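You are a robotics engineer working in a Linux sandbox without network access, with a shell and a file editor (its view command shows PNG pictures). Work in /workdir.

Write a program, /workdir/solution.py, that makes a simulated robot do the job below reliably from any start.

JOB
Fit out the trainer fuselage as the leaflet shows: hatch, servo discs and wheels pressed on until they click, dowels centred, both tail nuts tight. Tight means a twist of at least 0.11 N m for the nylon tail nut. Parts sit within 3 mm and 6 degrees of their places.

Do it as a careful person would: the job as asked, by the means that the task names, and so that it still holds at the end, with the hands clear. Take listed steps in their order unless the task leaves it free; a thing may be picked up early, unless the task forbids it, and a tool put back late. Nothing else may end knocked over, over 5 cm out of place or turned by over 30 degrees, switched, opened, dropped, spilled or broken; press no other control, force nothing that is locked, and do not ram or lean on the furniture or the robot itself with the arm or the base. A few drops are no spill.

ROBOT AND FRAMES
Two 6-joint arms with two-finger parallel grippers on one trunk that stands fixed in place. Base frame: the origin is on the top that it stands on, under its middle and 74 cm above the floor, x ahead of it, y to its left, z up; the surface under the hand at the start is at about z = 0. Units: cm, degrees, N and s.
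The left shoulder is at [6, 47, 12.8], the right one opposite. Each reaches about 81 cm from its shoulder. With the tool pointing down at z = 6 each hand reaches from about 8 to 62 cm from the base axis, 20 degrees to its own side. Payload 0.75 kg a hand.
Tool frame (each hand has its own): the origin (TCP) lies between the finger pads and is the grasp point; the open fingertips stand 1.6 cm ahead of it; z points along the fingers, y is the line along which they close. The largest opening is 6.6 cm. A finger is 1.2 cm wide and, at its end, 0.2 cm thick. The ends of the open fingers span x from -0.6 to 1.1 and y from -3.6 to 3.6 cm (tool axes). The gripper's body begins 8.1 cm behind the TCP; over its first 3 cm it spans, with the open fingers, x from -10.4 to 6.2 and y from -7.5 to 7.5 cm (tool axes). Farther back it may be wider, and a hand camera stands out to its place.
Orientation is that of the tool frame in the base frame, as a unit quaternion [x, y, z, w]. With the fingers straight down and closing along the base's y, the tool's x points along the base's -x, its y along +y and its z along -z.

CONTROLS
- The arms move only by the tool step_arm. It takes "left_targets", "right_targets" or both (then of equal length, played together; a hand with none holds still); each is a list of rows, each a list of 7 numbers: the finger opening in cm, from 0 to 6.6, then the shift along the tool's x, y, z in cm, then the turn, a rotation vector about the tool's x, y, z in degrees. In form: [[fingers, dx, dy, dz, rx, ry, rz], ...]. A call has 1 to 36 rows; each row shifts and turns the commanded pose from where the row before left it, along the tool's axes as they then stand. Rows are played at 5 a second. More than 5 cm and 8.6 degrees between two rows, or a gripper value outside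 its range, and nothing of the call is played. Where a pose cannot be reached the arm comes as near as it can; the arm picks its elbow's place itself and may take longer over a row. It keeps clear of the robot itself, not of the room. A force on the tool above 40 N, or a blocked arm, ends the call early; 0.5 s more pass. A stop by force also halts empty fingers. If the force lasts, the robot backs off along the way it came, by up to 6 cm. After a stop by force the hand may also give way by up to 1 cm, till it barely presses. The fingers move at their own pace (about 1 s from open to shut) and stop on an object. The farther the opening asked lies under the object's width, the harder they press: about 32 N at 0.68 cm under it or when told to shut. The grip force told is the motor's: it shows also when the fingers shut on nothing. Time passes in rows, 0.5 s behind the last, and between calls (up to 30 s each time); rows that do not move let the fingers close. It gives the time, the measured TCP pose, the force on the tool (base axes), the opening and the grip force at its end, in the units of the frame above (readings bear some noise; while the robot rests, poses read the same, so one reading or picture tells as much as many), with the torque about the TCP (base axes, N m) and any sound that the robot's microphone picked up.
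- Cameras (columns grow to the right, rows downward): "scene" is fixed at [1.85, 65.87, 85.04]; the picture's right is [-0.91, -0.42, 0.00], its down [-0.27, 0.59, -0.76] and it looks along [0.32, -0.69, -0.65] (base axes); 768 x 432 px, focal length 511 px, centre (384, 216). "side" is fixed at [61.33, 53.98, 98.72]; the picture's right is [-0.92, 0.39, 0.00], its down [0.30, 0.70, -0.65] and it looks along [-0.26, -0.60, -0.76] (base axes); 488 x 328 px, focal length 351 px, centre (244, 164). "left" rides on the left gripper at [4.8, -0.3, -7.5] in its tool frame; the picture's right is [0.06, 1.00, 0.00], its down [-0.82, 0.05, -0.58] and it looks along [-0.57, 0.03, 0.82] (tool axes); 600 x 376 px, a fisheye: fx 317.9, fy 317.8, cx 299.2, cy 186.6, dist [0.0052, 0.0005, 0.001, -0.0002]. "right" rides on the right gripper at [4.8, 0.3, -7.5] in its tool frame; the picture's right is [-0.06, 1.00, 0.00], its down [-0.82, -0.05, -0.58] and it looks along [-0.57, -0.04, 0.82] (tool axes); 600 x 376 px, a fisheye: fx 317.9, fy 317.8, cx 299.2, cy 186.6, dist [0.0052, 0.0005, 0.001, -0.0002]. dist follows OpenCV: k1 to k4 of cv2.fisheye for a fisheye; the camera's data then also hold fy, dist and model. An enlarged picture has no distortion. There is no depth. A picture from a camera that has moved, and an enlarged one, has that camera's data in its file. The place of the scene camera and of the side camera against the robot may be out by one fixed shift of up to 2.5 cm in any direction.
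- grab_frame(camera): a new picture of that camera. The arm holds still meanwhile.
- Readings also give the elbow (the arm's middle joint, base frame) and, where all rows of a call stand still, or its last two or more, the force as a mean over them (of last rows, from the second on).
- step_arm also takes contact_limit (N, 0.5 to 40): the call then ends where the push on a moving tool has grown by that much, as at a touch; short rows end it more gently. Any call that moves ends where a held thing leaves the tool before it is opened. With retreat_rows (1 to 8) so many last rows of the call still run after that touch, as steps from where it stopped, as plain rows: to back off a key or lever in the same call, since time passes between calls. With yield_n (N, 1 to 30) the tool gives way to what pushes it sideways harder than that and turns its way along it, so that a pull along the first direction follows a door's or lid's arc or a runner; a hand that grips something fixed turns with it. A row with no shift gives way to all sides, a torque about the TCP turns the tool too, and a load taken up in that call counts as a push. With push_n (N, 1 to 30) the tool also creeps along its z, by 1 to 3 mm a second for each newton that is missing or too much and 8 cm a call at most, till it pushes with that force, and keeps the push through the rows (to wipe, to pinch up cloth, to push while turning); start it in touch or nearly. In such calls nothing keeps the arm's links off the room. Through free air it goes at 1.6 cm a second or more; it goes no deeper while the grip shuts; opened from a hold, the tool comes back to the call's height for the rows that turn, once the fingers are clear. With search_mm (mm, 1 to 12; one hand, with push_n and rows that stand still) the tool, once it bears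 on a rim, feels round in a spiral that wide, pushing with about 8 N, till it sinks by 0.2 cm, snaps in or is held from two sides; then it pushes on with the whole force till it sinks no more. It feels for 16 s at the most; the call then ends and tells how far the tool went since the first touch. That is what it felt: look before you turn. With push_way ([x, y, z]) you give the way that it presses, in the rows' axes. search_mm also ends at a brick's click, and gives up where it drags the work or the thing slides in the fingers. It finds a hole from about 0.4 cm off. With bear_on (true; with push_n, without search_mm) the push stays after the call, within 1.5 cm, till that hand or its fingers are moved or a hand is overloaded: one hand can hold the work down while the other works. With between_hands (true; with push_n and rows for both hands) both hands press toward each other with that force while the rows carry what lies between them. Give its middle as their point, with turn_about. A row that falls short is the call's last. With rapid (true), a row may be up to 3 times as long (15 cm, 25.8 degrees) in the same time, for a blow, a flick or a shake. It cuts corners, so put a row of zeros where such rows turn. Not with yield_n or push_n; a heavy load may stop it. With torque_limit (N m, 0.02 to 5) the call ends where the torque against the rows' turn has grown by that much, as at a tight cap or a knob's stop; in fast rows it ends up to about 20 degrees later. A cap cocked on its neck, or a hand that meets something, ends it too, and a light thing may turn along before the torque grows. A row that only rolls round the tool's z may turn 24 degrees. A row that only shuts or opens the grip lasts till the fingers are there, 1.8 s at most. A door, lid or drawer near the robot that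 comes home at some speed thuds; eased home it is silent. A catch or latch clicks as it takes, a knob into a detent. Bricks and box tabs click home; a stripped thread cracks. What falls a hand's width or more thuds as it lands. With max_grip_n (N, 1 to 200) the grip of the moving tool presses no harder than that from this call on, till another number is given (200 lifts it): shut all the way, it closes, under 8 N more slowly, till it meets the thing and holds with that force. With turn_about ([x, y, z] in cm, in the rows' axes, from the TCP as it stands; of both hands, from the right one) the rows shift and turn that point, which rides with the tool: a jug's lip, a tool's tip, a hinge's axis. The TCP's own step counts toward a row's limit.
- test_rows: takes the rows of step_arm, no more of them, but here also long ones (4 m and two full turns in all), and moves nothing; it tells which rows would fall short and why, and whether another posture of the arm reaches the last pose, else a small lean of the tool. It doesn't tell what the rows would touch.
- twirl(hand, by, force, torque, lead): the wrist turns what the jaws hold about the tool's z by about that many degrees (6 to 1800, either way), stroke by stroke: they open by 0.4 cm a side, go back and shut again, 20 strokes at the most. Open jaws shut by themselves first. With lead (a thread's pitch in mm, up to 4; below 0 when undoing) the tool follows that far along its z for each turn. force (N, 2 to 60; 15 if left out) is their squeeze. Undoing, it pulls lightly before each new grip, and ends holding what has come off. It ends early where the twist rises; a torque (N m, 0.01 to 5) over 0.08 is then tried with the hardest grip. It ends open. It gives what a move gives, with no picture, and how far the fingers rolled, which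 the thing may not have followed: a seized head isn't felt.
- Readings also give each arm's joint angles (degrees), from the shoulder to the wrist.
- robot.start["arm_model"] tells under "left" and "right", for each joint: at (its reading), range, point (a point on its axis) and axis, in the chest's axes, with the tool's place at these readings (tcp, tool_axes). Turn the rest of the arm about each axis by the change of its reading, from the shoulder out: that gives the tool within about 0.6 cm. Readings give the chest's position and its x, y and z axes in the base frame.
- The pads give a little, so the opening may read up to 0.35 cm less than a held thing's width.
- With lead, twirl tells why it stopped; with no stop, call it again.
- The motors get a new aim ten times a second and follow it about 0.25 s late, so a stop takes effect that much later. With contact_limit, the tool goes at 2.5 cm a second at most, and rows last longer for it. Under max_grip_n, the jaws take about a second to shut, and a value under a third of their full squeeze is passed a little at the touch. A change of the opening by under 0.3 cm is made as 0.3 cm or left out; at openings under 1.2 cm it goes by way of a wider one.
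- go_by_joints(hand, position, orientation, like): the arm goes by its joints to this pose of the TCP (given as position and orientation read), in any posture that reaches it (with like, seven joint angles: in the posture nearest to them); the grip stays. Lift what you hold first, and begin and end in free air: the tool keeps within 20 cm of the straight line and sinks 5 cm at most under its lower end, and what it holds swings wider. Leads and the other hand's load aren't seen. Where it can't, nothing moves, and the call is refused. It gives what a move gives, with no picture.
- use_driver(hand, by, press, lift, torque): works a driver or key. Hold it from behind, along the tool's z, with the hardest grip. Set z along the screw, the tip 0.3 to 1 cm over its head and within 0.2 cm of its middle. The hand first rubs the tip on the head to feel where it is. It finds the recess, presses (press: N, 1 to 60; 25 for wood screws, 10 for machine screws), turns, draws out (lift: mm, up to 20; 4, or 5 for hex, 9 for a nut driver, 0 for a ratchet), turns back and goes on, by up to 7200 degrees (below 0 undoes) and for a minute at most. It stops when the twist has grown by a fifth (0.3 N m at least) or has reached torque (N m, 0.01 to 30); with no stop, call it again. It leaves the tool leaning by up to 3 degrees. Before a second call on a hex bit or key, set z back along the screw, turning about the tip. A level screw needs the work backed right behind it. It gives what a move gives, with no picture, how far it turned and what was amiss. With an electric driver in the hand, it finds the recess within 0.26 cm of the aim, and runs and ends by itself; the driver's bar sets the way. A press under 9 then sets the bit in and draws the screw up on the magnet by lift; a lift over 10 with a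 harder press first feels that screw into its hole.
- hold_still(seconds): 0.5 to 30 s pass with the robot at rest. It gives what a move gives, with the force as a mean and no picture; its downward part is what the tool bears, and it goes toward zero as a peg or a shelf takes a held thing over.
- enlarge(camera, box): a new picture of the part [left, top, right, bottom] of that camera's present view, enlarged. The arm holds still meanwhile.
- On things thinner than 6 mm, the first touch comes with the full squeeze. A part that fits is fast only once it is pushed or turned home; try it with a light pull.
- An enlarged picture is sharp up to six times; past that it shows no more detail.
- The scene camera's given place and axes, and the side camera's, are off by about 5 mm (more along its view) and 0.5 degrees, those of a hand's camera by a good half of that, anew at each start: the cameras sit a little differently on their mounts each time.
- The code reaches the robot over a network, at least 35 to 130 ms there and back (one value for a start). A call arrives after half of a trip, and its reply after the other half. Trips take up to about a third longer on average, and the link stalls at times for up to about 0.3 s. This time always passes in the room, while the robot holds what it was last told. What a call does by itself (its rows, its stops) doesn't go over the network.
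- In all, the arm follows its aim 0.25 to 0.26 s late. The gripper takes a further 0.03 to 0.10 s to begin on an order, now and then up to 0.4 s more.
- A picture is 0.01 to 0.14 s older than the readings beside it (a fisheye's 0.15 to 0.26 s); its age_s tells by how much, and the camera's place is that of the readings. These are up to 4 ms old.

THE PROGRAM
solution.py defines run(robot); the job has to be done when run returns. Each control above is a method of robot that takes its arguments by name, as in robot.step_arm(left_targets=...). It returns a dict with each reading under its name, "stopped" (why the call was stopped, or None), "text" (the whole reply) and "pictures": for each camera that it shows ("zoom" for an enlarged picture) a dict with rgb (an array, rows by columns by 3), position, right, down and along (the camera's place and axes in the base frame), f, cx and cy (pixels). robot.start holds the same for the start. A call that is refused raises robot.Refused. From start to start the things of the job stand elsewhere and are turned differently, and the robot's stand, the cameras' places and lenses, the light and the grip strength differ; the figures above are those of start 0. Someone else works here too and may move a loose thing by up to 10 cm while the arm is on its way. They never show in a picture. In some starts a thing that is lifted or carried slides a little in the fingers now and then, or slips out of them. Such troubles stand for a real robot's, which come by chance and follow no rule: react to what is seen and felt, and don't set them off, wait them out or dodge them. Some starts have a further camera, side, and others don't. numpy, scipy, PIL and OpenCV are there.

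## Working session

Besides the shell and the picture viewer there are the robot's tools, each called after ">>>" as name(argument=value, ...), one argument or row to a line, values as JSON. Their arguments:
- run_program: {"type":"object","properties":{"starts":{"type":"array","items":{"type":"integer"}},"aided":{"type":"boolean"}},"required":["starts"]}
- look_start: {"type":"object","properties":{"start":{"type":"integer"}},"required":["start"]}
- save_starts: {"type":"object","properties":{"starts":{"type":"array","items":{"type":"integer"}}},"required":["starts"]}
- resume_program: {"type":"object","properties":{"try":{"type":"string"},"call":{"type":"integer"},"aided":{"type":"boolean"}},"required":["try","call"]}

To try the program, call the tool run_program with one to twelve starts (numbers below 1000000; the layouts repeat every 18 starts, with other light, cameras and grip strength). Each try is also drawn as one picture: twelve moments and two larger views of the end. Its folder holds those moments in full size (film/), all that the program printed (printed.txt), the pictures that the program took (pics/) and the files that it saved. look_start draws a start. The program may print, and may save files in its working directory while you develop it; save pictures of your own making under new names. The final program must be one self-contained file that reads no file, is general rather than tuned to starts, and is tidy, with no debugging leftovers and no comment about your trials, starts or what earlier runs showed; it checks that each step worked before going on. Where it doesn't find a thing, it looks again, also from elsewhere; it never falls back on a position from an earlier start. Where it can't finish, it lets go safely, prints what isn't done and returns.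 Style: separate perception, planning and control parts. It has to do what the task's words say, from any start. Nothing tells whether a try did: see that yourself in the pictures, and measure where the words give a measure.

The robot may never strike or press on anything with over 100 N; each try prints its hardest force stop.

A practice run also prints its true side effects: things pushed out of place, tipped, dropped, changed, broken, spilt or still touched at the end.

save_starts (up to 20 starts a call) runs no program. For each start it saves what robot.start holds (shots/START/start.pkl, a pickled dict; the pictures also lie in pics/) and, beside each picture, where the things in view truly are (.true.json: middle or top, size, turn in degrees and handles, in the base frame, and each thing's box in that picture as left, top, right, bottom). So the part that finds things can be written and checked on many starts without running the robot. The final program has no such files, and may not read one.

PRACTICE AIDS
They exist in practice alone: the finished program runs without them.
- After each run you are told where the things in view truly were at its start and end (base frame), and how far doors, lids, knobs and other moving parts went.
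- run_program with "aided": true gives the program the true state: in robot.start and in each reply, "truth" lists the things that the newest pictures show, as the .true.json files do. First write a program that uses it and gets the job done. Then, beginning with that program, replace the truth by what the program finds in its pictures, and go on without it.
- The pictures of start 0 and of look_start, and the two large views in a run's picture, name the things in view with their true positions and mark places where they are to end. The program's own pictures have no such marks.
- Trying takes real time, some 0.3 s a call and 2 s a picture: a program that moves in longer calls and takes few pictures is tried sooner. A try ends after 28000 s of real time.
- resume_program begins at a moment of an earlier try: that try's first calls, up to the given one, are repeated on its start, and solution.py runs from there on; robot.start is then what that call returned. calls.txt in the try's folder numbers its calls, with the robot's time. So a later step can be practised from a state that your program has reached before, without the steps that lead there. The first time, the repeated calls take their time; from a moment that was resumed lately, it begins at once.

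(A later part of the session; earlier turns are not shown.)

```bash
cd /workdir && cat src/60_hand.py && cat dev/state.py dev/resight.py dev/trace.py dev/full.py dev/x7.py
```

```text
# ======================================================================================================
# CONTROL: one arm. Its soft joints sag, and trail their aims by an amount that depends on the way they last went.
# ======================================================================================================
def signs(values):
    return np.where(values > 0, 1, -1)


class Hand:
    SOFTNESS = np.array([0.68, 0.26, 0.24, 1.1, 0.45, 2.8])  # degrees for a newton metre

    def __init__(self, robot, calibration, side):
        self.robot, self.calibration, self.side, self.arm = robot, calibration, side, calibration.arms[side]
        self.ways, self.bias, self.fingers = np.zeros(6), np.zeros(6), MAX_OPENING
        self.load, self.hold, self.span, self.unseen = None, None, 0.0, 0
        self.sounds, self.command, self.aim = "", None, None
        self.read(robot.start)

    def read(self, reply):
        self.reply, self.joints = reply, self.arm.solve(read_pose(reply, self.side))
        self.opening = reply[self.side + "_gripper_width"]
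        self.sounds += str(reply.get("heard") or "")
        if self.load and self.opening < self.span - min(0.8, 0.6 * self.span):
            self.release()
            raise Trouble("it slipped out of the fingers")
        if reply.get("stopped"):
            raise Stopped(reply["stopped"])

    def grasp(self, thing, grip):
        self.set_fingers(0)
        if abs(self.opening - grip.width + 0.15) > 0.4 or self.opening < 0.15:
            raise Trouble("the fingers missed it")
        self.load, self.hold, self.span, self.unseen = thing, grip.squared(inverse(self.tool) @ thing.pose), self.opening, 0

    def release(self):
        self.load.pose, self.load = self.tool @ self.hold, None

    @property
    def tool(self):
        return self.calibration.tool(self.side, self.joints)

    def balls(self, opening=None):
        fingers = hand_balls(self.opening if opening is None else opening)
        return np.vstack([fingers, moved_balls(self.hold, SKINS[self.load.kind])]) if self.load else fingers

    def lag(self, joints, ways):
        upper, fore, hand = np.sin(np.radians([joints[1] + self.arm.bend, joints[1] + joints[2], joints[1] + joints[2] + joints[4]]))
        sag = np.array([0, 0.8 * upper + 0.65 * fore + 0.15 * hand, 0.52 * fore + 0.35 * hand, 0, 0.2 * hand, 0])
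        return sag + self.bias - ways * np.array([0.34, 0.17 + 0.47 * abs(sag[1]), 0.45, 0.15, 0.15, 0.2])

    def order(self, control, command, **arguments):
        """Makes a call that leaves the robot with this commanded pose, unless it ends early."""
        try:
            reply = control(**arguments)
        except self.robot.Refused:
            raise OutOfReach
        short = "out of reach" in reply["text"]
        self.command = None if short or reply.get("stopped") else command
        self.read(reply)
        if short:
            raise OutOfReach

    def commanded(self):
        """The pose last commanded; after a move that ended early, the arm is told afresh to stay where it is."""
        if self.command is None:
            with contextlib.suppress(Stopped, OutOfReach):
                self.send(self.joints)
        return read_pose(self.reply, self.side) if self.command is None else self.command

    def send(self, joints):
        """Has the joints go straight to these readings, which is the most exact way to make a short move."""
        self.aim, goal = joints, self.arm.tool(joints - self.lag(joints, self.ways))
        self.order(self.robot.go_by_joints, goal, hand=self.side, position=goal[:3, 3].tolist(),
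                   orientation=Rotation.from_matrix(goal[:3, :3]).as_quat().tolist(), like=self.reply[self.side + "_joint angles"])

    def play(self, poses, **options):
        """Sends poses (as the robot reads them) in rows."""
        stops = [self.commanded()]
        for start, goal in zip(stops + poses, poses):
            count = int(max(np.linalg.norm(goal[:3, 3] - start[:3, 3]) / 4.8, angle_between(start, goal) / 8.3)) + 1
            stops += [blend(start, goal, n / count) for n in range(1, count + 1)]
        for first in range(0, len(stops) - 1, 36):
            some = stops[first:first + 37]
            steps = [inverse(start) @ goal for start, goal in zip(some, some[1:])]
            rows = [[float(v) for v in (self.fingers, *step[:3, 3], *np.degrees(turn_vector(step)))] for step in steps]
            self.order(self.robot.step_arm, some[-1], **{self.side + "_targets": rows}, **options)

    def turn_to(self, before, after):
        self.ways = np.where(np.abs(after - before) > 0.02, signs(after - before), self.ways)

    def follow(self, path, opening=None, **options):
        """Has the joints themselves follow a path of readings and come to rest; the fingers may be set first."""
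        here = self.commanded()
        poses, self.fingers = ([], self.fingers) if opening is None else ([here], opening)
        for before, after in zip(path, path[1:]):
            self.turn_to(before, after)
            poses.append(self.arm.tool(after - self.lag(after, self.ways)))
        self.aim = path[-1]
        self.play(poses + poses[-1:], **options)

    def travel(self, corners):
        """Goes by way of corners in joint space, slowly near both ends."""
        marks = np.r_[0, np.cumsum([self.arm.sweep(*pair) for pair in zip(corners, corners[1:])])]
        stops = [0.0]
        while stops[-1] < marks[-1]:
            stops.append(stops[-1] + min(3.6, 1.2 + 0.5 * stops[-1], 0.7 + 0.35 * (marks[-1] - stops[-1])))
        stops = np.array(stops) * marks[-1] / max(stops[-1], 1e-9)
        self.follow(np.array([np.interp(stops, marks, joint) for joint in np.transpose(corners)]).T)

    def line(self, start, goal, step):
        count = int(max(np.linalg.norm(goal[:3, 3] - start[:3, 3]), angle_between(start, goal) / 4) / step) + 1
        path = self.calibration.joints(self.side, np.array([blend(start, goal, n / count) for n in range(count + 1)]))
        if np.isnan(path).any():
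            raise OutOfReach
        return path

    def trace(self, poses, step=0.6):
        """Moves the tool through free air, in straight lines from pose to pose."""
        self.follow(np.vstack([self.line(start, goal, step)[bool(n):] for n, (start, goal) in enumerate(zip([self.tool, *poses], poses))]))

    def stroke(self, start, goal, step=0.4, **options):
        """Goes on from where the tool has homed in, perhaps into touch."""
        self.follow(self.line(start, goal, step), **options)

    def step(self, goal):
        """Goes on to a pose close to the one last aimed at."""
        joints = self.calibration.joints(self.side, goal)
        if np.isnan(joints).any():
            raise OutOfReach
        self.turn_to(self.aim, joints)
        self.send(joints)

    def miss(self, goal, point):
        return apply(self.tool, point) - apply(goal, point)

    def creep(self, goal, way, before, trust=0.5):
        self.creep_along(lambda back: pose(-back * way) @ goal, before, trust)

    def creep_along(self, course, before, trust=0.5, run_up=1.6):
        """One step of an approach on which each joint keeps turning one way; `course` gives the poses by their distance
        from the goal. `trust` is how much of the step's error is put down to the joints' lag; with none, the joints
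        take up their places for the approach."""
        back = min(before, 0.25 + (before - 0.25) * (run_up - 0.25) / 1.35) if before > 0.25 else before
        onward, end, *backs = self.calibration.joints(self.side, np.array([course(d) for d in (-0.2, 0, back, back / 2)]))
        near = next((joints for joints in backs if self.arm.slack(joints) > -4), end)
        ways, start = signs(onward - end), self.joints
        aim = near if before < 0.3 else end - ways * np.maximum(ways * (end - near), 0.4 * back)
        if np.isnan(aim + onward).any():
            raise OutOfReach
        self.ways = ways if trust or before < 0.3 else signs(aim - start)
        self.send(aim)
        if before > 0:
            told = (self.ways * (self.joints - start) > 0.08) | (self.ways * (aim - self.joints) > 0)
            self.bias = np.clip(self.bias + (trust or 0.7) * told * (self.joints - aim), -1.5, 1.5)

    def push(self, goals, point, forces):
        """Aims so far beyond poses that the tool, held there at one of its points, pushes with these forces in turn."""
        path, poses = self.calibration.joints(self.side, np.broadcast_to(goals, (len(forces), 4, 4))), []
        if np.isnan(path).any():
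            raise OutOfReach
        for before, joints, force in zip([path[0], *path], path, forces @ self.calibration.fuselage[:3, :3].T):
            self.turn_to(before, joints)
            torque = np.r_[force, np.cross(apply(self.arm.tool(joints), point), force)] @ np.degrees(self.arm.twists(joints)) / 100
            poses.append(self.arm.tool(joints - self.lag(joints, self.ways) + self.SOFTNESS * torque))
        self.play(poses)

    def wiggle(self, goal, point, way, force, nudge):
        """Pushes along `way` while nudging the tool round and round, so that friction does not keep it from giving way."""
        nudges = circling(way, nudge * np.array([0, 0.5, 1, 1, 1, 1, 1, 0.75, 0.4, 0, 0]), 72)
        here, onward = self.calibration.joints(self.side, np.array([goal, pose(0.2 * way) @ goal]))
        self.ways = np.nan_to_num(np.tanh((onward - here) / 0.1))
        self.push(goal, point, np.outer(np.minimum(1, 0.4 + 0.2 * np.arange(11)), force * way) + nudges)

    def rub(self, goal, point, way, force, reach):
        """Slides the tool round in a widening spiral, and back to its middle, while it pushes along `way`."""
        moves = circling(way, reach * np.r_[0, np.linspace(0.25, 1, 31), 0.6, 0.3, 0, 0], 30)
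        self.push(np.array([pose(move) @ goal for move in moves]), point, np.outer(np.ones(len(moves)), force * way))

    def set_fingers(self, opening, **options):
        self.fingers = float(np.clip(opening, 0, MAX_OPENING))
        self.play([self.commanded()], **options)

    def picture(self, box):
        reply = self.robot.enlarge(camera=self.side, box=box)
        self.sounds += str(reply.get("heard") or "")
        return reply["pictures"]["zoom"]

    def clicked(self):
        return "snap" in self.sounds or "click" in self.sounds
exec(open('/workdir/dev/show.py').read().split("if __name__")[0])
exec(open('/workdir/dev/why.py').read())
import io,zlib
def job_at(L,name,which=-1):
    c=[l for l in L if l['kind']=='checkpoint' and l['name']==name][which]
    u=pickle.Unpickler(io.BytesIO(zlib.decompress(c['data']))); shared={**{k.name:k for k in KIT},**{'seat '+s.name:s for s in SEATS},'robot':None}
    u.persistent_load=lambda k: globals()[k[6:]] if k.startswith('class ') else shared[k]
    return u.load()
def tilt(T): return np.degrees(np.arccos(-T[2,2]))
exec(open('/workdir/dev/state.py').read())
def resight(L,n,job):
    s=[l for l in L if l['kind']=='sight'][n]; cal=job.calibration
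    cal.state,cal.covariance=s['state'].copy(),s['covariance'].copy()
    data={**s['data'],'rgb':cv2.imdecode(s['data']['rgb'],1)}
    cal.postures[s['side']]=cal.arms[s['side']].solve(Picture(data).camera@inverse(cal.drawn_mounts[s['side']]))
    return Sight(cal,s['side'],data,s['opening'])
def job_before(L,i):
    c=[l for l in L[:i] if l['kind']=='checkpoint'][-1]
    job=job_at([c],c['name'])
    for t in job.scene.loose+job.scene.fitted: pass
    return job


# ---------------------------------------------------------------- development trace
import pickle, time, traceback
np.set_printoptions(precision=2, suppress=True, linewidth=220)
LOG = []
def _wrap(cls, name, after):
    inner = getattr(cls, name)
    def outer(self, *a, **k):
        r = inner(self, *a, **k)
        after(self, r, *a, **k)
        return r
    setattr(cls, name, outer)
def _caller(n=3):
    return "/".join(f.name for f in traceback.extract_stack()[-n - 6:-2] if f.name not in ("outer", "<lambda>", "_caller", "<module>"))
_hand_play = Hand.play
def _play(h, poses, **k):
    try: _hand_play(h, poses, **k)
    finally:
        LOG.append(dict(kind="play", by=_caller(), side=h.side, n=len(poses), options=k, joints=h.joints, aim=h.arm.solve(poses[-1] if poses else h.command), ways=h.ways.copy(),
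                    tool=h.tool, fingers=h.fingers, reply={a: b for a, b in h.reply.items() if a != "pictures"}))
Hand.play = _play
def _homed(h, r, goal, way, before, *a, **k):
    LOG.append(dict(kind="homed", miss=h.miss(pose(-before * way) @ goal, (0.3, 0, 1.6)), t=h.reply["t"]))
_wrap(Hand, "creep", _homed)
_sight_init = Sight.__init__
def _init(self, cal, side, data, opening):
    _sight_init(self, cal, side, data, opening)
    self.number = sum(l["kind"] == "sight" for l in LOG)
    LOG.append(dict(kind="sight", by=_caller(), side=side, number=self.number, data={**data, "rgb": cv2.imencode(".png", data["rgb"])[1]}, opening=opening,
                    state=cal.state.copy(), covariance=cal.covariance.copy(), camera=self.camera, truth=list(TRUTH)))
Sight.__init__ = _init
_fit = fit
def fit(pictures, solids, guess, covariance, others=(), count=450):
    r = _fit(pictures, solids, guess, covariance, others, count)
    by = _caller()
    if "candidates" not in by and "notice" not in by:
        name = next((k.name for k in [FUSELAGE, *KIT] if k.solids is solids), "fingers")
        LOG.append(dict(kind="fit", by=by, name=name, guess=guess, prior=covariance, pose=r.pose, covariance=r.covariance, quality=r.quality, count=r.count,
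                        surprise=r.surprise, sight=sum(l["kind"] == "sight" for l in LOG) - 1))
    return r
_print = print
def print(*a):
    LOG.append(dict(kind="print", text=" ".join(str(np.round(x, 2)) if isinstance(x, float) else str(x) for x in a)))
    if any(w in LOG[-1]["text"] for w in ("TROUBLE", "FAILED", "NOT ", "Traceback", "Error", "real", "done", "Done", "Stopped")): _print(LOG[-1]["text"][:900])
import io, base64, zlib
CALLS = [0]
class Counted:
    def __init__(self, robot): self.robot, self.start, self.Refused = robot, robot.start, robot.Refused
    def __getattr__(self, name):
        def call(**k):
            CALLS[0] += 1
            r = getattr(self.robot, name)(**k)
            if name not in ("step_arm", "enlarge", "go_by_joints"):
                LOG.append(dict(kind="call", name=name, args=k, reply={a: b for a, b in r.items() if a != "pictures"}))
            if r.get("truth"): TRUTH[:] = r["truth"]
            return r
        return call
TRUTH = []
def _shared():
    return {**{k.name: k for k in KIT}, **{"seat " + s.name: s for s in SEATS}}
def checkpoint(job, name):
    out = io.BytesIO(); p = pickle.Pickler(out); ids = {id(v): k for k, v in _shared().items()}; ids[id(job.robot)] = "robot"
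    p.persistent_id = lambda o: ids.get(id(o)) or ("class " + o.__name__ if isinstance(o, type) and globals().get(o.__name__) is o and o.__module__ == __name__ else None)
    replies = {h: h.reply for h in job.hands.values()}
    for h in replies: h.reply = {a: b for a, b in h.reply.items() if a != "pictures"}
    p.dump(job)
    LOG.append(dict(kind="checkpoint", name=name, call=CALLS[0], data=zlib.compress(out.getvalue())))
def restore(robot, data=None):
    u = pickle.Unpickler(io.BytesIO(zlib.decompress(data or base64.b64decode(CHECKPOINT)))); shared = {**_shared(), "robot": robot}
    u.persistent_load = lambda k: globals()[k[6:]] if k.startswith("class ") else shared[k]
    return u.load()
_fit_part = Job.fit_part
def _checked(job, seat):
    checkpoint(job, seat.name)
    return _fit_part(job, seat)
Job.fit_part = _checked
_run = run
def run(robot):
    began = time.time()
    import threading, ctypes
    me, done = threading.get_ident(), threading.Event()
    def watchdog():
        last, since = None, time.time()
        while not done.wait(5):
            if CALLS[0] != last: last, since = CALLS[0], time.time()
            if time.time() - began > globals().get("TIME_LIMIT", 900) or time.time() - since > 300:
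                ctypes.pythonapi.PyThreadState_SetAsyncExc(ctypes.c_ulong(me), ctypes.py_object(TimeoutError))
    threading.Thread(target=watchdog, daemon=True).start()
    CALLS[0] = globals().get("FIRST_CALL", 0)
    try:
        globals().get("experiment", _run)(Counted(robot))
    except Exception:
        print(traceback.format_exc()[-700:])
    done.set()
    print("real", round(time.time() - began), "cpu", round(time.process_time()))
    pickle.dump(LOG, open("log.pkl", "wb"))
_hand_send = Hand.send
def _send(h, joints):
    before = h.joints.copy()
    try: _hand_send(h, joints)
    finally: LOG.append(dict(kind="send", by=_caller(), side=h.side, aim=joints, before=before, joints=h.joints.copy(), ways=h.ways.copy(), bias=h.bias.copy(), lag=h.lag(joints, h.ways), tool=h.tool, t=h.reply["t"], force=h.reply[h.side + "_force"]))
Hand.send = _send
TIME_LIMIT = 4200
TIME_LIMIT = 600
def experiment(robot):
    job = Job(robot); job.survey()
    print("done survey", len(job.scene.loose), job.hands["left"].joints, job.calibration.state[:3])
    job.clear_hands()
```

```bash
cd /workdir && ls; ls runs 2>/dev/null | tail -5; grep -r "slipped out\|left the tool\|leaves" --include=printed.txt . | cut -c1-260 | tail -50
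```

```text
__pycache__
body.py
build.sh
dev
devlib.py
montage.py
pics
runs
shots
solution.py
src
start0
v
041_start61
041_start62
041_start63
041_start64
041_start65
./runs/025_start12/printed.txt:TROUBLE in putting back it slipped out of the fingers
./runs/025_start8/printed.txt:right wheel TROUBLE stopped in row 4 (left hand): the held thing left the tool; the commanded pose is now the measured one at [ -9.65 -10.82   3.77] from [14.43 18.32  2.77]
./runs/025_start5/printed.txt:TROUBLE in putting back it slipped out of the fingers
./runs/024_start6/printed.txt:tailplane TROUBLE it slipped out of the fingers
./runs/024_start6/printed.txt:left tail nut TROUBLE stopped in row 7 (right hand): the held thing left the tool; the commanded pose is now the measured one
./runs/030_start1/printed.txt:fin TROUBLE it slipped out of the fingers at [ 17.78 -23.32   8.88] from [ 17.2  -23.25   5.62]
./runs/030_start1/printed.txt:fin TROUBLE it slipped out of the fingers at [ 16.05 -23.03   7.52] from [ 15.78 -23.16   5.47]
./runs/031_start24/printed.txt:rear dowel TROUBLE it slipped out of the fingers at [-37.61  10.42  12.12] from [-16.41  16.64   1.84]
./runs/025_start7/printed.txt:servo 2 TROUBLE it slipped out of the fingers at [-35.73  15.35  11.41] from [-39.58  21.16   2.07]
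./runs/041_start63/printed.txt:servo 1 TROUBLE it slipped out of the fingers at [-37.09  17.75  10.25] from [-40.11  21.16   2.11]
./runs/025_start11/printed.txt:front dowel TROUBLE it slipped out of the fingers at [-13.38   2.66  14.38] from [-13.49   2.69  11.62]
./runs/025_start11/printed.txt:rear dowel TROUBLE it slipped out of the fingers at [-37.04   1.56  13.12] from [-19.27  15.75   1.79]
./runs/030_start0/printed.txt:fin TROUBLE it slipped out of the fingers at [ 15.08 -17.48   7.82] from [ 14.78 -17.33   5.82]
./runs/026_start11/printed.txt:right wheel TROUBLE stopped in row 4 (left hand): the held thing left the tool; the commanded pose is now the measured one at [-9.5  -9.67  4.  ] from [12.18 14.83  2.75]
```

```bash
cd /workdir && cat dev/show.py dev/pr.py dev/why.py dev/sub.py; cat src/65_insert.py
```

```text
exec(open('/workdir/dev/common.py').read())
KN={k.name:k for k in [FUSELAGE,*KIT]}
def load(r):
    d=sorted(glob.glob(f'/workdir/runs/{r}*'),key=len)[0]; return pickle.load(open(d+'/log.pkl','rb'))
def pic(L,n):
    s=[l for l in L if l['kind']=='sight'][n]; return Picture({**s['data'],'rgb':cv2.imdecode(s['data']['rgb'],1)})
def overlay(L,n,gamma=0.8):
    p=pic(L,n); s=[l for l in L if l['kind']=='sight'][n]; img=(255*(p.rgb/255.)**gamma).astype(np.uint8)
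    for l in L:
        if l['kind']=='fit' and l['sight']==n:
            sol=KN[l['name']].solids if l['name'] in KN else finger_shape(s['opening'])
            img=draw(p,placed(sol,l['pose']),img=img,count=300,col=(255,0,255) if l['name']!='fuselage' else (0,255,0))
    img=np.ascontiguousarray(img[::-1,::-1]); cv2.putText(img,str(n),(5,20),0,.7,(255,255,0),2); return img
def text(L,a=0,b=9999):
    for i,l in enumerate(L):
        if not a<=i<b: continue
        by='/'.join(l.get('by','').split('/')[-3:])
        if l['kind']=='play':
            r=l['reply']; s=l['side']; T=l['tool']
            print(i,f"t{r['t']} {s[0]} {by} n{l['n']}",l['options'] or '','tip',apply(T,[.3,0,1.6]),'lag',l['joints']-l['aim'],''.join('-+'[int(w>0)] for w in l['ways']),'F',np.array(r[s+'_force']),f"o{r[s+'_gripper_width']}",r['stopped'] or '',r.get('heard') or '')
        elif l['kind']=='fit':
            d=inverse(l['guess'])@l['pose']; c=KN[l['name']].centre if l['name'] in KN and l['name']!='fuselage' else inverse(l['guess'])[:3,:]@[0,0,12,1]
            print(i,f"  fit s{l['sight']} {l['name']} q{l['quality']:.2f} n{l['count']} s{l['surprise']:.1f} d",apply(d,c)-c,np.degrees(turn_vector(d)))
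        elif l['kind']=='send': print(i,f"t{l['t']} send",'cmd',(l['aim']-l['lag'])[:3],'aim',l['aim'][:3],'err',l['joints']-l['aim'],''.join('-+'[int(w>0)] for w in l['ways']),'bias',l['bias'][:3],'tip',apply(l['tool'],[.3,0,1.6]))
        elif l['kind']=='checkpoint': print(i,'==',l['name'],'call',l['call'])
        elif l['kind']=='call': print(i,l['name'],l['args'],l['reply']['text'][:l['reply']['text'].find('t: ')][:400],l['reply'].get('heard'))
        elif l['kind']=='homed': print(i,'  homed',l['miss'])
        elif l['kind']=='print': print(i,'>>',l['text'][:200])
if __name__=='__main__':
    L=load(sys.argv[1])
    if len(sys.argv)>2 and sys.argv[2]=='p': 
        ns=list(map(int,sys.argv[3:])); sheet([overlay(L,n) for n in ns],'/workdir/v/a.png',3 if len(ns)!=4 else 2,1 if len(ns)<=6 else .8,rot=False)
    else: text(L,*map(int,sys.argv[2:]))
import sys,glob,pickle,re
for d in sorted(glob.glob(f'/workdir/runs/{sys.argv[1]}*')):
    try: L=pickle.load(open(d+'/log.pkl','rb'))
    except Exception as e: print(d,e); continue
    print('=====',d.split('/')[-1]); n=-1; t=0
    for i,l in enumerate(L):
        if l['kind']=='sight': n+=1
        if l['kind']=='play': t=l['reply']['t']
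        if l['kind']=='print' and re.search(sys.argv[2] if len(sys.argv)>2 else '',l['text']): print(f'{i} s{n} t{t:.0f}',re.sub(r' +',' ',l['text'])[:220])
def why(room,T,opening):
    best=(9,)
    for name,balls in [('finger',hand_balls(opening))]+[(n,skin([s],.8,0)) for n,s in zip(('rail','cam','motor','block','wrist'),gripper_shape())]:
        b=moved_balls(T,balls)
        for i,s in enumerate(room.solids):
            if np.linalg.norm(s.centre-T[:3,3])<s.radius+28:
                g=Room([s]).gap(b,best[0])
                if g<best[0]: best=(g,name,s.colour,s.centre.round(0))
    return best
def sub(p,a,b):
    p='/workdir/src/'+[f for f in __import__('os').listdir('/workdir/src') if f.startswith(str(p))][0]
    s=open(p).read(); assert s.count(a)==1,(p,s.count(a),a); open(p,'w').write(s.replace(a,b))
def between(p,a,b,new):
    p='/workdir/src/'+[f for f in __import__('os').listdir('/workdir/src') if f.startswith(str(p))][0]
    s=open(p).read(); i=s.index(a); j=s.index(b,i) if b else len(s); open(p,'w').write(s[:i]+new+s[j:])


# ======================================================================================================
# CONTROL: putting a part in
# ======================================================================================================
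class Insertion:
    """Brings the load of a hand home. Distances are reckoned back from the part's place, against the seat's way."""
    NUDGE = 4

    def __init__(self, job, hand, plan):
        self.job, self.hand, self.plan, self.seat, self.way = job, hand, plan, plan.seat, plan.seat.way
        self.offset, self.clear, hand.sounds = np.eye(4), plan.seat.clear, ""

    def tool(self, before):
        return self.offset @ self.seat.before(before) @ self.plan.seated @ inverse(self.hand.hold)

    @property
    def point(self):
        return self.hand.hold[:3, 3]

    @property
    def tips(self):
        return apply(self.hand.hold @ inverse(self.plan.seated) @ self.seat.pose, self.seat.gate.points)

    @property
    def short(self):
        return -self.hand.miss(self.tool(0), self.point) @ self.way

    def wiggle(self, goal, point, force):
        self.hand.wiggle(goal, point, self.way, force, self.NUDGE)

    def take_bearings(self, measure_hold=True):
        sight = self.job.check_hold(self.hand, measure_hold)
        sight.fix_on_fuselage(self.job.scene.solids(self.hand.load))
        if self.hand.unseen > 2 and self.seat in SEATS:
            raise Trouble("it is not in the hand as it was")
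        return sight

    def carry_out(self):
        if not self.seat.holds(self.hand.tool @ self.hand.hold):
            self.come_near()
            self.enter()
        self.drive_home()
        self.hand.release()
        self.hand.set_fingers(self.plan.grip.loose)
        self.leave()

    def drive_home(self):
        hand, seat = self.hand, self.seat
        if seat.depth > 0.6:
            self.advance(seat.short)
        print(seat.name, "short", self.short, hand.sounds)  # DBG
        for _ in range(2):
            if seat.clicks and not hand.clicked() and self.short < 0.75:
                self.press(self.point)
        if seat.clicks and not hand.clicked() and self.short > 0.45:
            raise Trouble("it sticks")

    def come_near(self):
        self.job.move(self.hand, self.tool(self.clear))
        self.take_bearings()

    def leave(self):
        self.job.back_off(self.hand, approach_distance(self.seat.kind, self.plan.grip))

    def draw_out(self):
        self.hand.trace([self.seat.before(self.clear - self.short) @ self.hand.tool])

    def misses(self):
        """How far the part's leading points are from where they meet the gate."""
        return self.hand.miss(self.tool(self.seat.depth), self.tips)

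    def creep(self, before, trust=0.5):
        """A step of the approach to the gate."""
        self.hand.creep_along(lambda back: self.tool(self.seat.depth + back), before, trust, self.clear - self.seat.depth)

    def enter(self):
        """Finds the way through the gate, aiming a little differently each time that it fails."""
        hand, seat, aims = self.hand, self.seat, Aims(self.seat)
        for attempt in range(8):
            self.offset = aims.best()
            for _ in range(3):
                for before, trust in ((1.6, 0), (1.1, 1), (0.65, 0.7)):
                    self.creep(before, trust)
                self.take_bearings()
                self.creep(0.25)
                if np.linalg.norm(np.cross(self.misses().mean(0), self.way)) < 0.8 * seat.gate.capture:
                    break
            self.offset = globals().get("MISAIM", lambda s, a: np.eye(4))(seat, attempt) @ self.offset  # DBG
            self.creep(-0.15)
            tried = hand.tool @ hand.hold @ inverse(seat.before(seat.depth) @ self.plan.seated)
            print(seat.name, "try", attempt, "miss", self.misses().mean(0))  # DBG
            if self.slide_in() if seat.depth > 0.6 else not seat.clicks or self.snap_on(self.tips.mean(0), 0.4 + 0.04 * attempt):
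                return
            aims.rule_out(tried)
        raise Trouble("it does not go in")

    def slide_in(self):
        """Pushes on gently, with a wiggle if need be; tells whether the part itself, not just the hand, has gone in."""
        self.creep(-0.55)
        for last in (False, True):
            if min(self.misses() @ self.way) > 0.3:
                self.take_bearings()
            if min(self.misses() @ self.way) > 0.3:
                return True
            if not last:
                self.wiggle(self.tool(self.short), self.tips.mean(0), 5)
                self.creep(-0.7)
                print("wiggled", self.misses().mean(0))  # DBG
        return False

    def snap_on(self, tip, most):
        """Feels a shallow part into its seat, and presses it only if it has sunk to less than `most` short."""
        hand, entered = self.hand, self.seat.depth - 0.15
        self.wiggle(self.tool(entered), tip, 4)
        print("light", hand.miss(self.tool(0), tip), hand.sounds)  # DBG
        if self.short > entered + 0.05:
            hand.rub(self.tool(self.short - 0.05), tip, self.way, 3, 0.26)
            self.wiggle(self.tool(entered), tip, 4)
            print("rubbed", hand.miss(self.tool(0), tip), hand.sounds)  # DBG
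        if self.short < most:
            self.press(tip)
        if self.short < -0.3 and not hand.clicked():
            raise Trouble("it found nothing to hold it")
        return hand.clicked()

    def press(self, point):
        """Pushes harder and harder till a click is heard, and lets up again."""
        short = self.short
        for share in (0.45, 0.72, 1):
            try:
                if not self.hand.clicked():
                    short = min(short, self.short + 0.1)
                    self.wiggle(self.tool(short), point, share * self.seat.clicks)
                    print("press", share, self.hand.miss(self.tool(0), point), self.hand.reply[self.hand.side + "_force"], self.hand.sounds)  # DBG
            except Stopped:
                print("press stopped", share, self.hand.reply["stopped"], self.hand.miss(self.tool(0), point), self.hand.sounds)  # DBG
                break
        self.hand.push(self.tool(short), point, np.outer([4, 0, 0], self.way))

    def advance(self, end):
        """Goes on in short strokes for as long as the load follows; tells whether it got to the end."""
        for _ in range(8):
            now = self.short
            if now < end + 0.15:
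                break
            goal = max(now - 1.5, end - 0.05)
            self.hand.stroke(self.tool(now), self.tool(goal))
            if self.short > goal + 0.3:
                self.wiggle(self.tool(self.short), self.point, 5)
                print("stuck", now, goal, self.short)  # DBG
            if self.short > now - 0.1:
                break
        return self.short < end + 0.3


class Threading(Insertion):
    """Pushes a dowel through the holes in both walls. It tips easily between the fingers, so its far end is watched."""
    FAR_WALL = DOWEL_HALF_LENGTH - 3.6

    def take_bearings(self):
        hand, outside = self.hand, self.short > self.seat.depth
        sight = super().take_bearings(outside)
        if outside:
            seen = sight.dowel_tip(hand.tool @ hand.hold @ inverse(self.plan.seated) @ self.seat.pose)
            print("tip", seen - apply(hand.tool, self.tips[0]))  # DBG
            hand.hold = swing(PADS[:3, 3], self.tips[0], apply(inverse(hand.tool), seen)) @ hand.hold

    def slide_in(self):
        return super().slide_in() and self.advance(self.seat.depth - 1.5)

    def line_up(self, before):
        """Swings the aim about the near hole by as much as a picture shows the tip to be off the line to the far one."""
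        hand, due, near_hole = self.hand, self.seat.before(before) @ self.seat.pose, apply(self.seat.pose, (0, 3.8, 0))
        was, others, sight = hand.tool, self.job.scene.solids(hand.load), self.job.look(hand, AHEAD)
        sight.fix_on_fuselage(others + placed(DOWEL.solids, due))
        seen = sight.measure(Thing(DOWEL, due), doubt(0.03, [1.5, 0.01, 1.5], pose(near_hole)), others)
        off = np.clip(sight.dowel_tip(seen.pose) - apply(due, DOWEL_TIP), -0.5, 0.5)
        print("thread", before, self.short, "off", off)  # DBG
        self.offset = swing(near_hole, apply(due, DOWEL_TIP) + 0.8 * off, apply(due, DOWEL_TIP)) @ hand.tool @ inverse(was) @ self.offset

    def is_through(self):
        if self.short > self.FAR_WALL - 0.6:
            return False
        sight, due = self.job.look(self.hand, AHEAD), self.seat.before(self.short) @ self.seat.pose
        sight.fix_on_fuselage(self.job.scene.solids(self.hand.load) + placed(DOWEL.solids, due))
        print("on rim", sight.lies_on_rim(due))  # DBG
        return not sight.lies_on_rim(due)

    def thread(self):
        """Pecks at the far wall till the tip goes through."""
        hand, wall = self.hand, self.FAR_WALL
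        if not self.advance(wall + 1.1):
            raise Trouble("it sticks in the near hole")
        for attempt in range(12):
            if self.is_through():
                return
            if self.short < wall - 0.6:
                hand.stroke(self.tool(self.short), self.tool(wall + 0.8))
            self.line_up(wall if attempt and self.short < wall + 0.5 else self.short)
            hand.stroke(hand.tool, self.tool(wall + 1.2))
            hand.stroke(self.tool(wall + 1.2), self.tool(wall - 0.65), 0.3)
            if self.short < wall - 0.33:
                self.advance(wall - 1.1)
        raise Trouble("it does not find the far hole")

    def drive_home(self):
        """A fresh dowel is left a little short, as it is more easily pushed on than pulled back."""
        end = 0 if self.seat.holds(self.plan.lying) else 0.12
        self.thread()
        self.advance(end)
        for _ in range(4):
            left = self.short - end
            if 0.06 < abs(left) < 1.2:
                self.hand.creep(self.tool(end - 0.5 * np.clip(left, -0.5, 0.5)), np.sign(left) * self.way, 0)
        print(self.seat.name, "short", self.short)  # DBG


class Mounting(Insertion):
    """Slides a wheel onto its axle. The wheel can swivel between the fingers, so the hand turns about the mouth of
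    its hub, as it goes, to wherever there is room."""
    NUDGE = 0

    def __init__(self, job, hand, plan):
        super().__init__(job, hand, plan)
        self.room, self.leans = job.planner.room(hand.load), {}
        self.lay_course()

    @property
    def mouth(self):
        return self.tips[0]

    def poise(self, tool, like, spread=2):
        return self.job.planner.poise(self.room, self.hand.side, tool, self.mouth, self.hand.opening + 0.15, like, spread)

    def lay_course(self):
        """Finds the turn of the hand at some places along the axle's line, and the best of them to come down at."""
        tool, merits, self.course_hold = self.plan.put() @ spin("y", 6), {}, self.hand.hold
        for before in (0, 0.5, 1, 1.6, 2.5, 3.8, 5.2):
            tool = self.poise(super().tool(before), tool, 2 if before else 6)
            margin = self.job.planner.margin(self.room, self.hand.side, tool, self.hand.opening + 0.15)
            footing = self.room.gap(moved_balls(self.seat.before(before) @ self.seat.pose, SKINS[WHEEL]), 0.1)
            self.leans[before] = turn_vector(inverse(self.plan.put()) @ tool)
            merits[before] = min(margin, 0.4) + footing - 0.02 * abs(before - 3.6)
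            print("lean", before, np.degrees(turn_vector(inverse(self.plan.put()) @ tool)), margin, footing)  # DBG
        self.clear = max((2.5, 3.8, 5.2), key=merits.get)

    def take_bearings(self):
        super().take_bearings()
        if angle_between(self.hand.hold, self.course_hold) > 4 and self.short > self.seat.depth:
            self.lay_course()

    def tool(self, before):
        """At first the mouth is kept on the axle's line; once the axle squares the wheel up, its middle is."""
        leaning = [np.interp(before, list(self.leans), angles) for angles in np.transpose(list(self.leans.values()))]
        turn = self.plan.put()[:3, :3] @ turn_matrix(leaning)
        anchor = self.point + np.clip((before - self.seat.depth + 1) / 0.7, 0, 1) * (self.mouth - self.point)
        return pose(apply(super().tool(before), anchor) - turn @ anchor, turn)

    def upward(self, tool):
        """Poses that lead from this one up into the open."""
        poses = [tool]
        for _ in range(3):
            poses.append(self.poise(shift(z=1.2) @ poses[-1], poses[-1], 1))
        return poses

    def come_near(self):
        self.job.move(self.hand, self.upward(self.tool(self.clear))[-1])
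        self.take_bearings()
        self.hand.trace(self.upward(self.tool(self.clear))[::-1])
        print("down", self.hand.miss(self.tool(self.clear), self.mouth), self.hand.reply[self.hand.side + "_force"])  # DBG

    def leave(self):
        self.hand.trace(self.upward(self.hand.tool))

    def draw_out(self):
        self.hand.trace([self.tool(before) for before in self.leans if self.short < before < self.clear] + self.upward(self.tool(self.clear)))
```

```bash
cd /workdir && python dev/pr.py 041_start63 'servo' | head -20; python dev/show.py 041_start63 p 34 35 36 37 38 39; ls runs/041_start63; cat build.sh
```

```text
===== 041_start63
267 s34 t240 servo grip miss [ 0.08 0.02 -0.07] width -0.1 tilt 0.17 right 24.1
274 s35 t244 servo 1 TROUBLE it slipped out of the fingers at [-37.09 17.75 10.25] from [-40.11 21.16 2.11]
308 s38 t264 servo 1 NOT SEATED
323 s39 t274 servo grip miss [ 0.07 0.13 -0.12] width -0.1 tilt 0.24 right 24.3
343 s42 t282 servo 1 try 0 miss [ 0.05 -0.03 0.06]
354 s43 t294 servo 1 short 0.05 
360 s44 t297 servo 1 seen 0.9 short, aside -0.02 0.03 angle 0.41
365 s45 t304 servo 2 TROUBLE it is not where it was at [-43.61 18.01 2.12] from [-43.61 18.01 2.12]
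413 s51 t340 servo 2 NOT SEATED
418 s52 t350 servo 2 TROUBLE it is not where it was at [-42.6 18.83 2.02] from [-42.6 18.83 2.02]
466 s58 t386 servo 2 NOT SEATED
483 s59 t405 servo grip miss [-0.15 -0.08 -0.06] width -0.1 tilt 15.65 right 23.9
505 s62 t413 servo 2 try 0 miss [-0.01 0. -0.05]
515 s63 t423 servo 2 short 0.13 
521 s64 t426 servo 2 seen 0.92 short, aside 0.02 0.06 angle 0.67
526 s65 t430 servo 3 TROUBLE it is not where it was at [-42.59 18.88 2.04] from [-42.59 18.88 2.04]
571 s71 t466 servo 3 NOT SEATED
576 s72 t476 servo 3 TROUBLE it is not where it was at [-42.46 18.91 2.09] from [-42.46 18.91 2.09]
621 s78 t507 servo 3 NOT SEATED
calls.txt
film
film.png
log.pkl
pics
printed.txt
solution.py
#!/bin/sh
# usage: build.sh [dev files...]
cd /workdir && cat src/*.py "$@" > solution.py && python -m py_compile solution.py && wc -l solution.py
```

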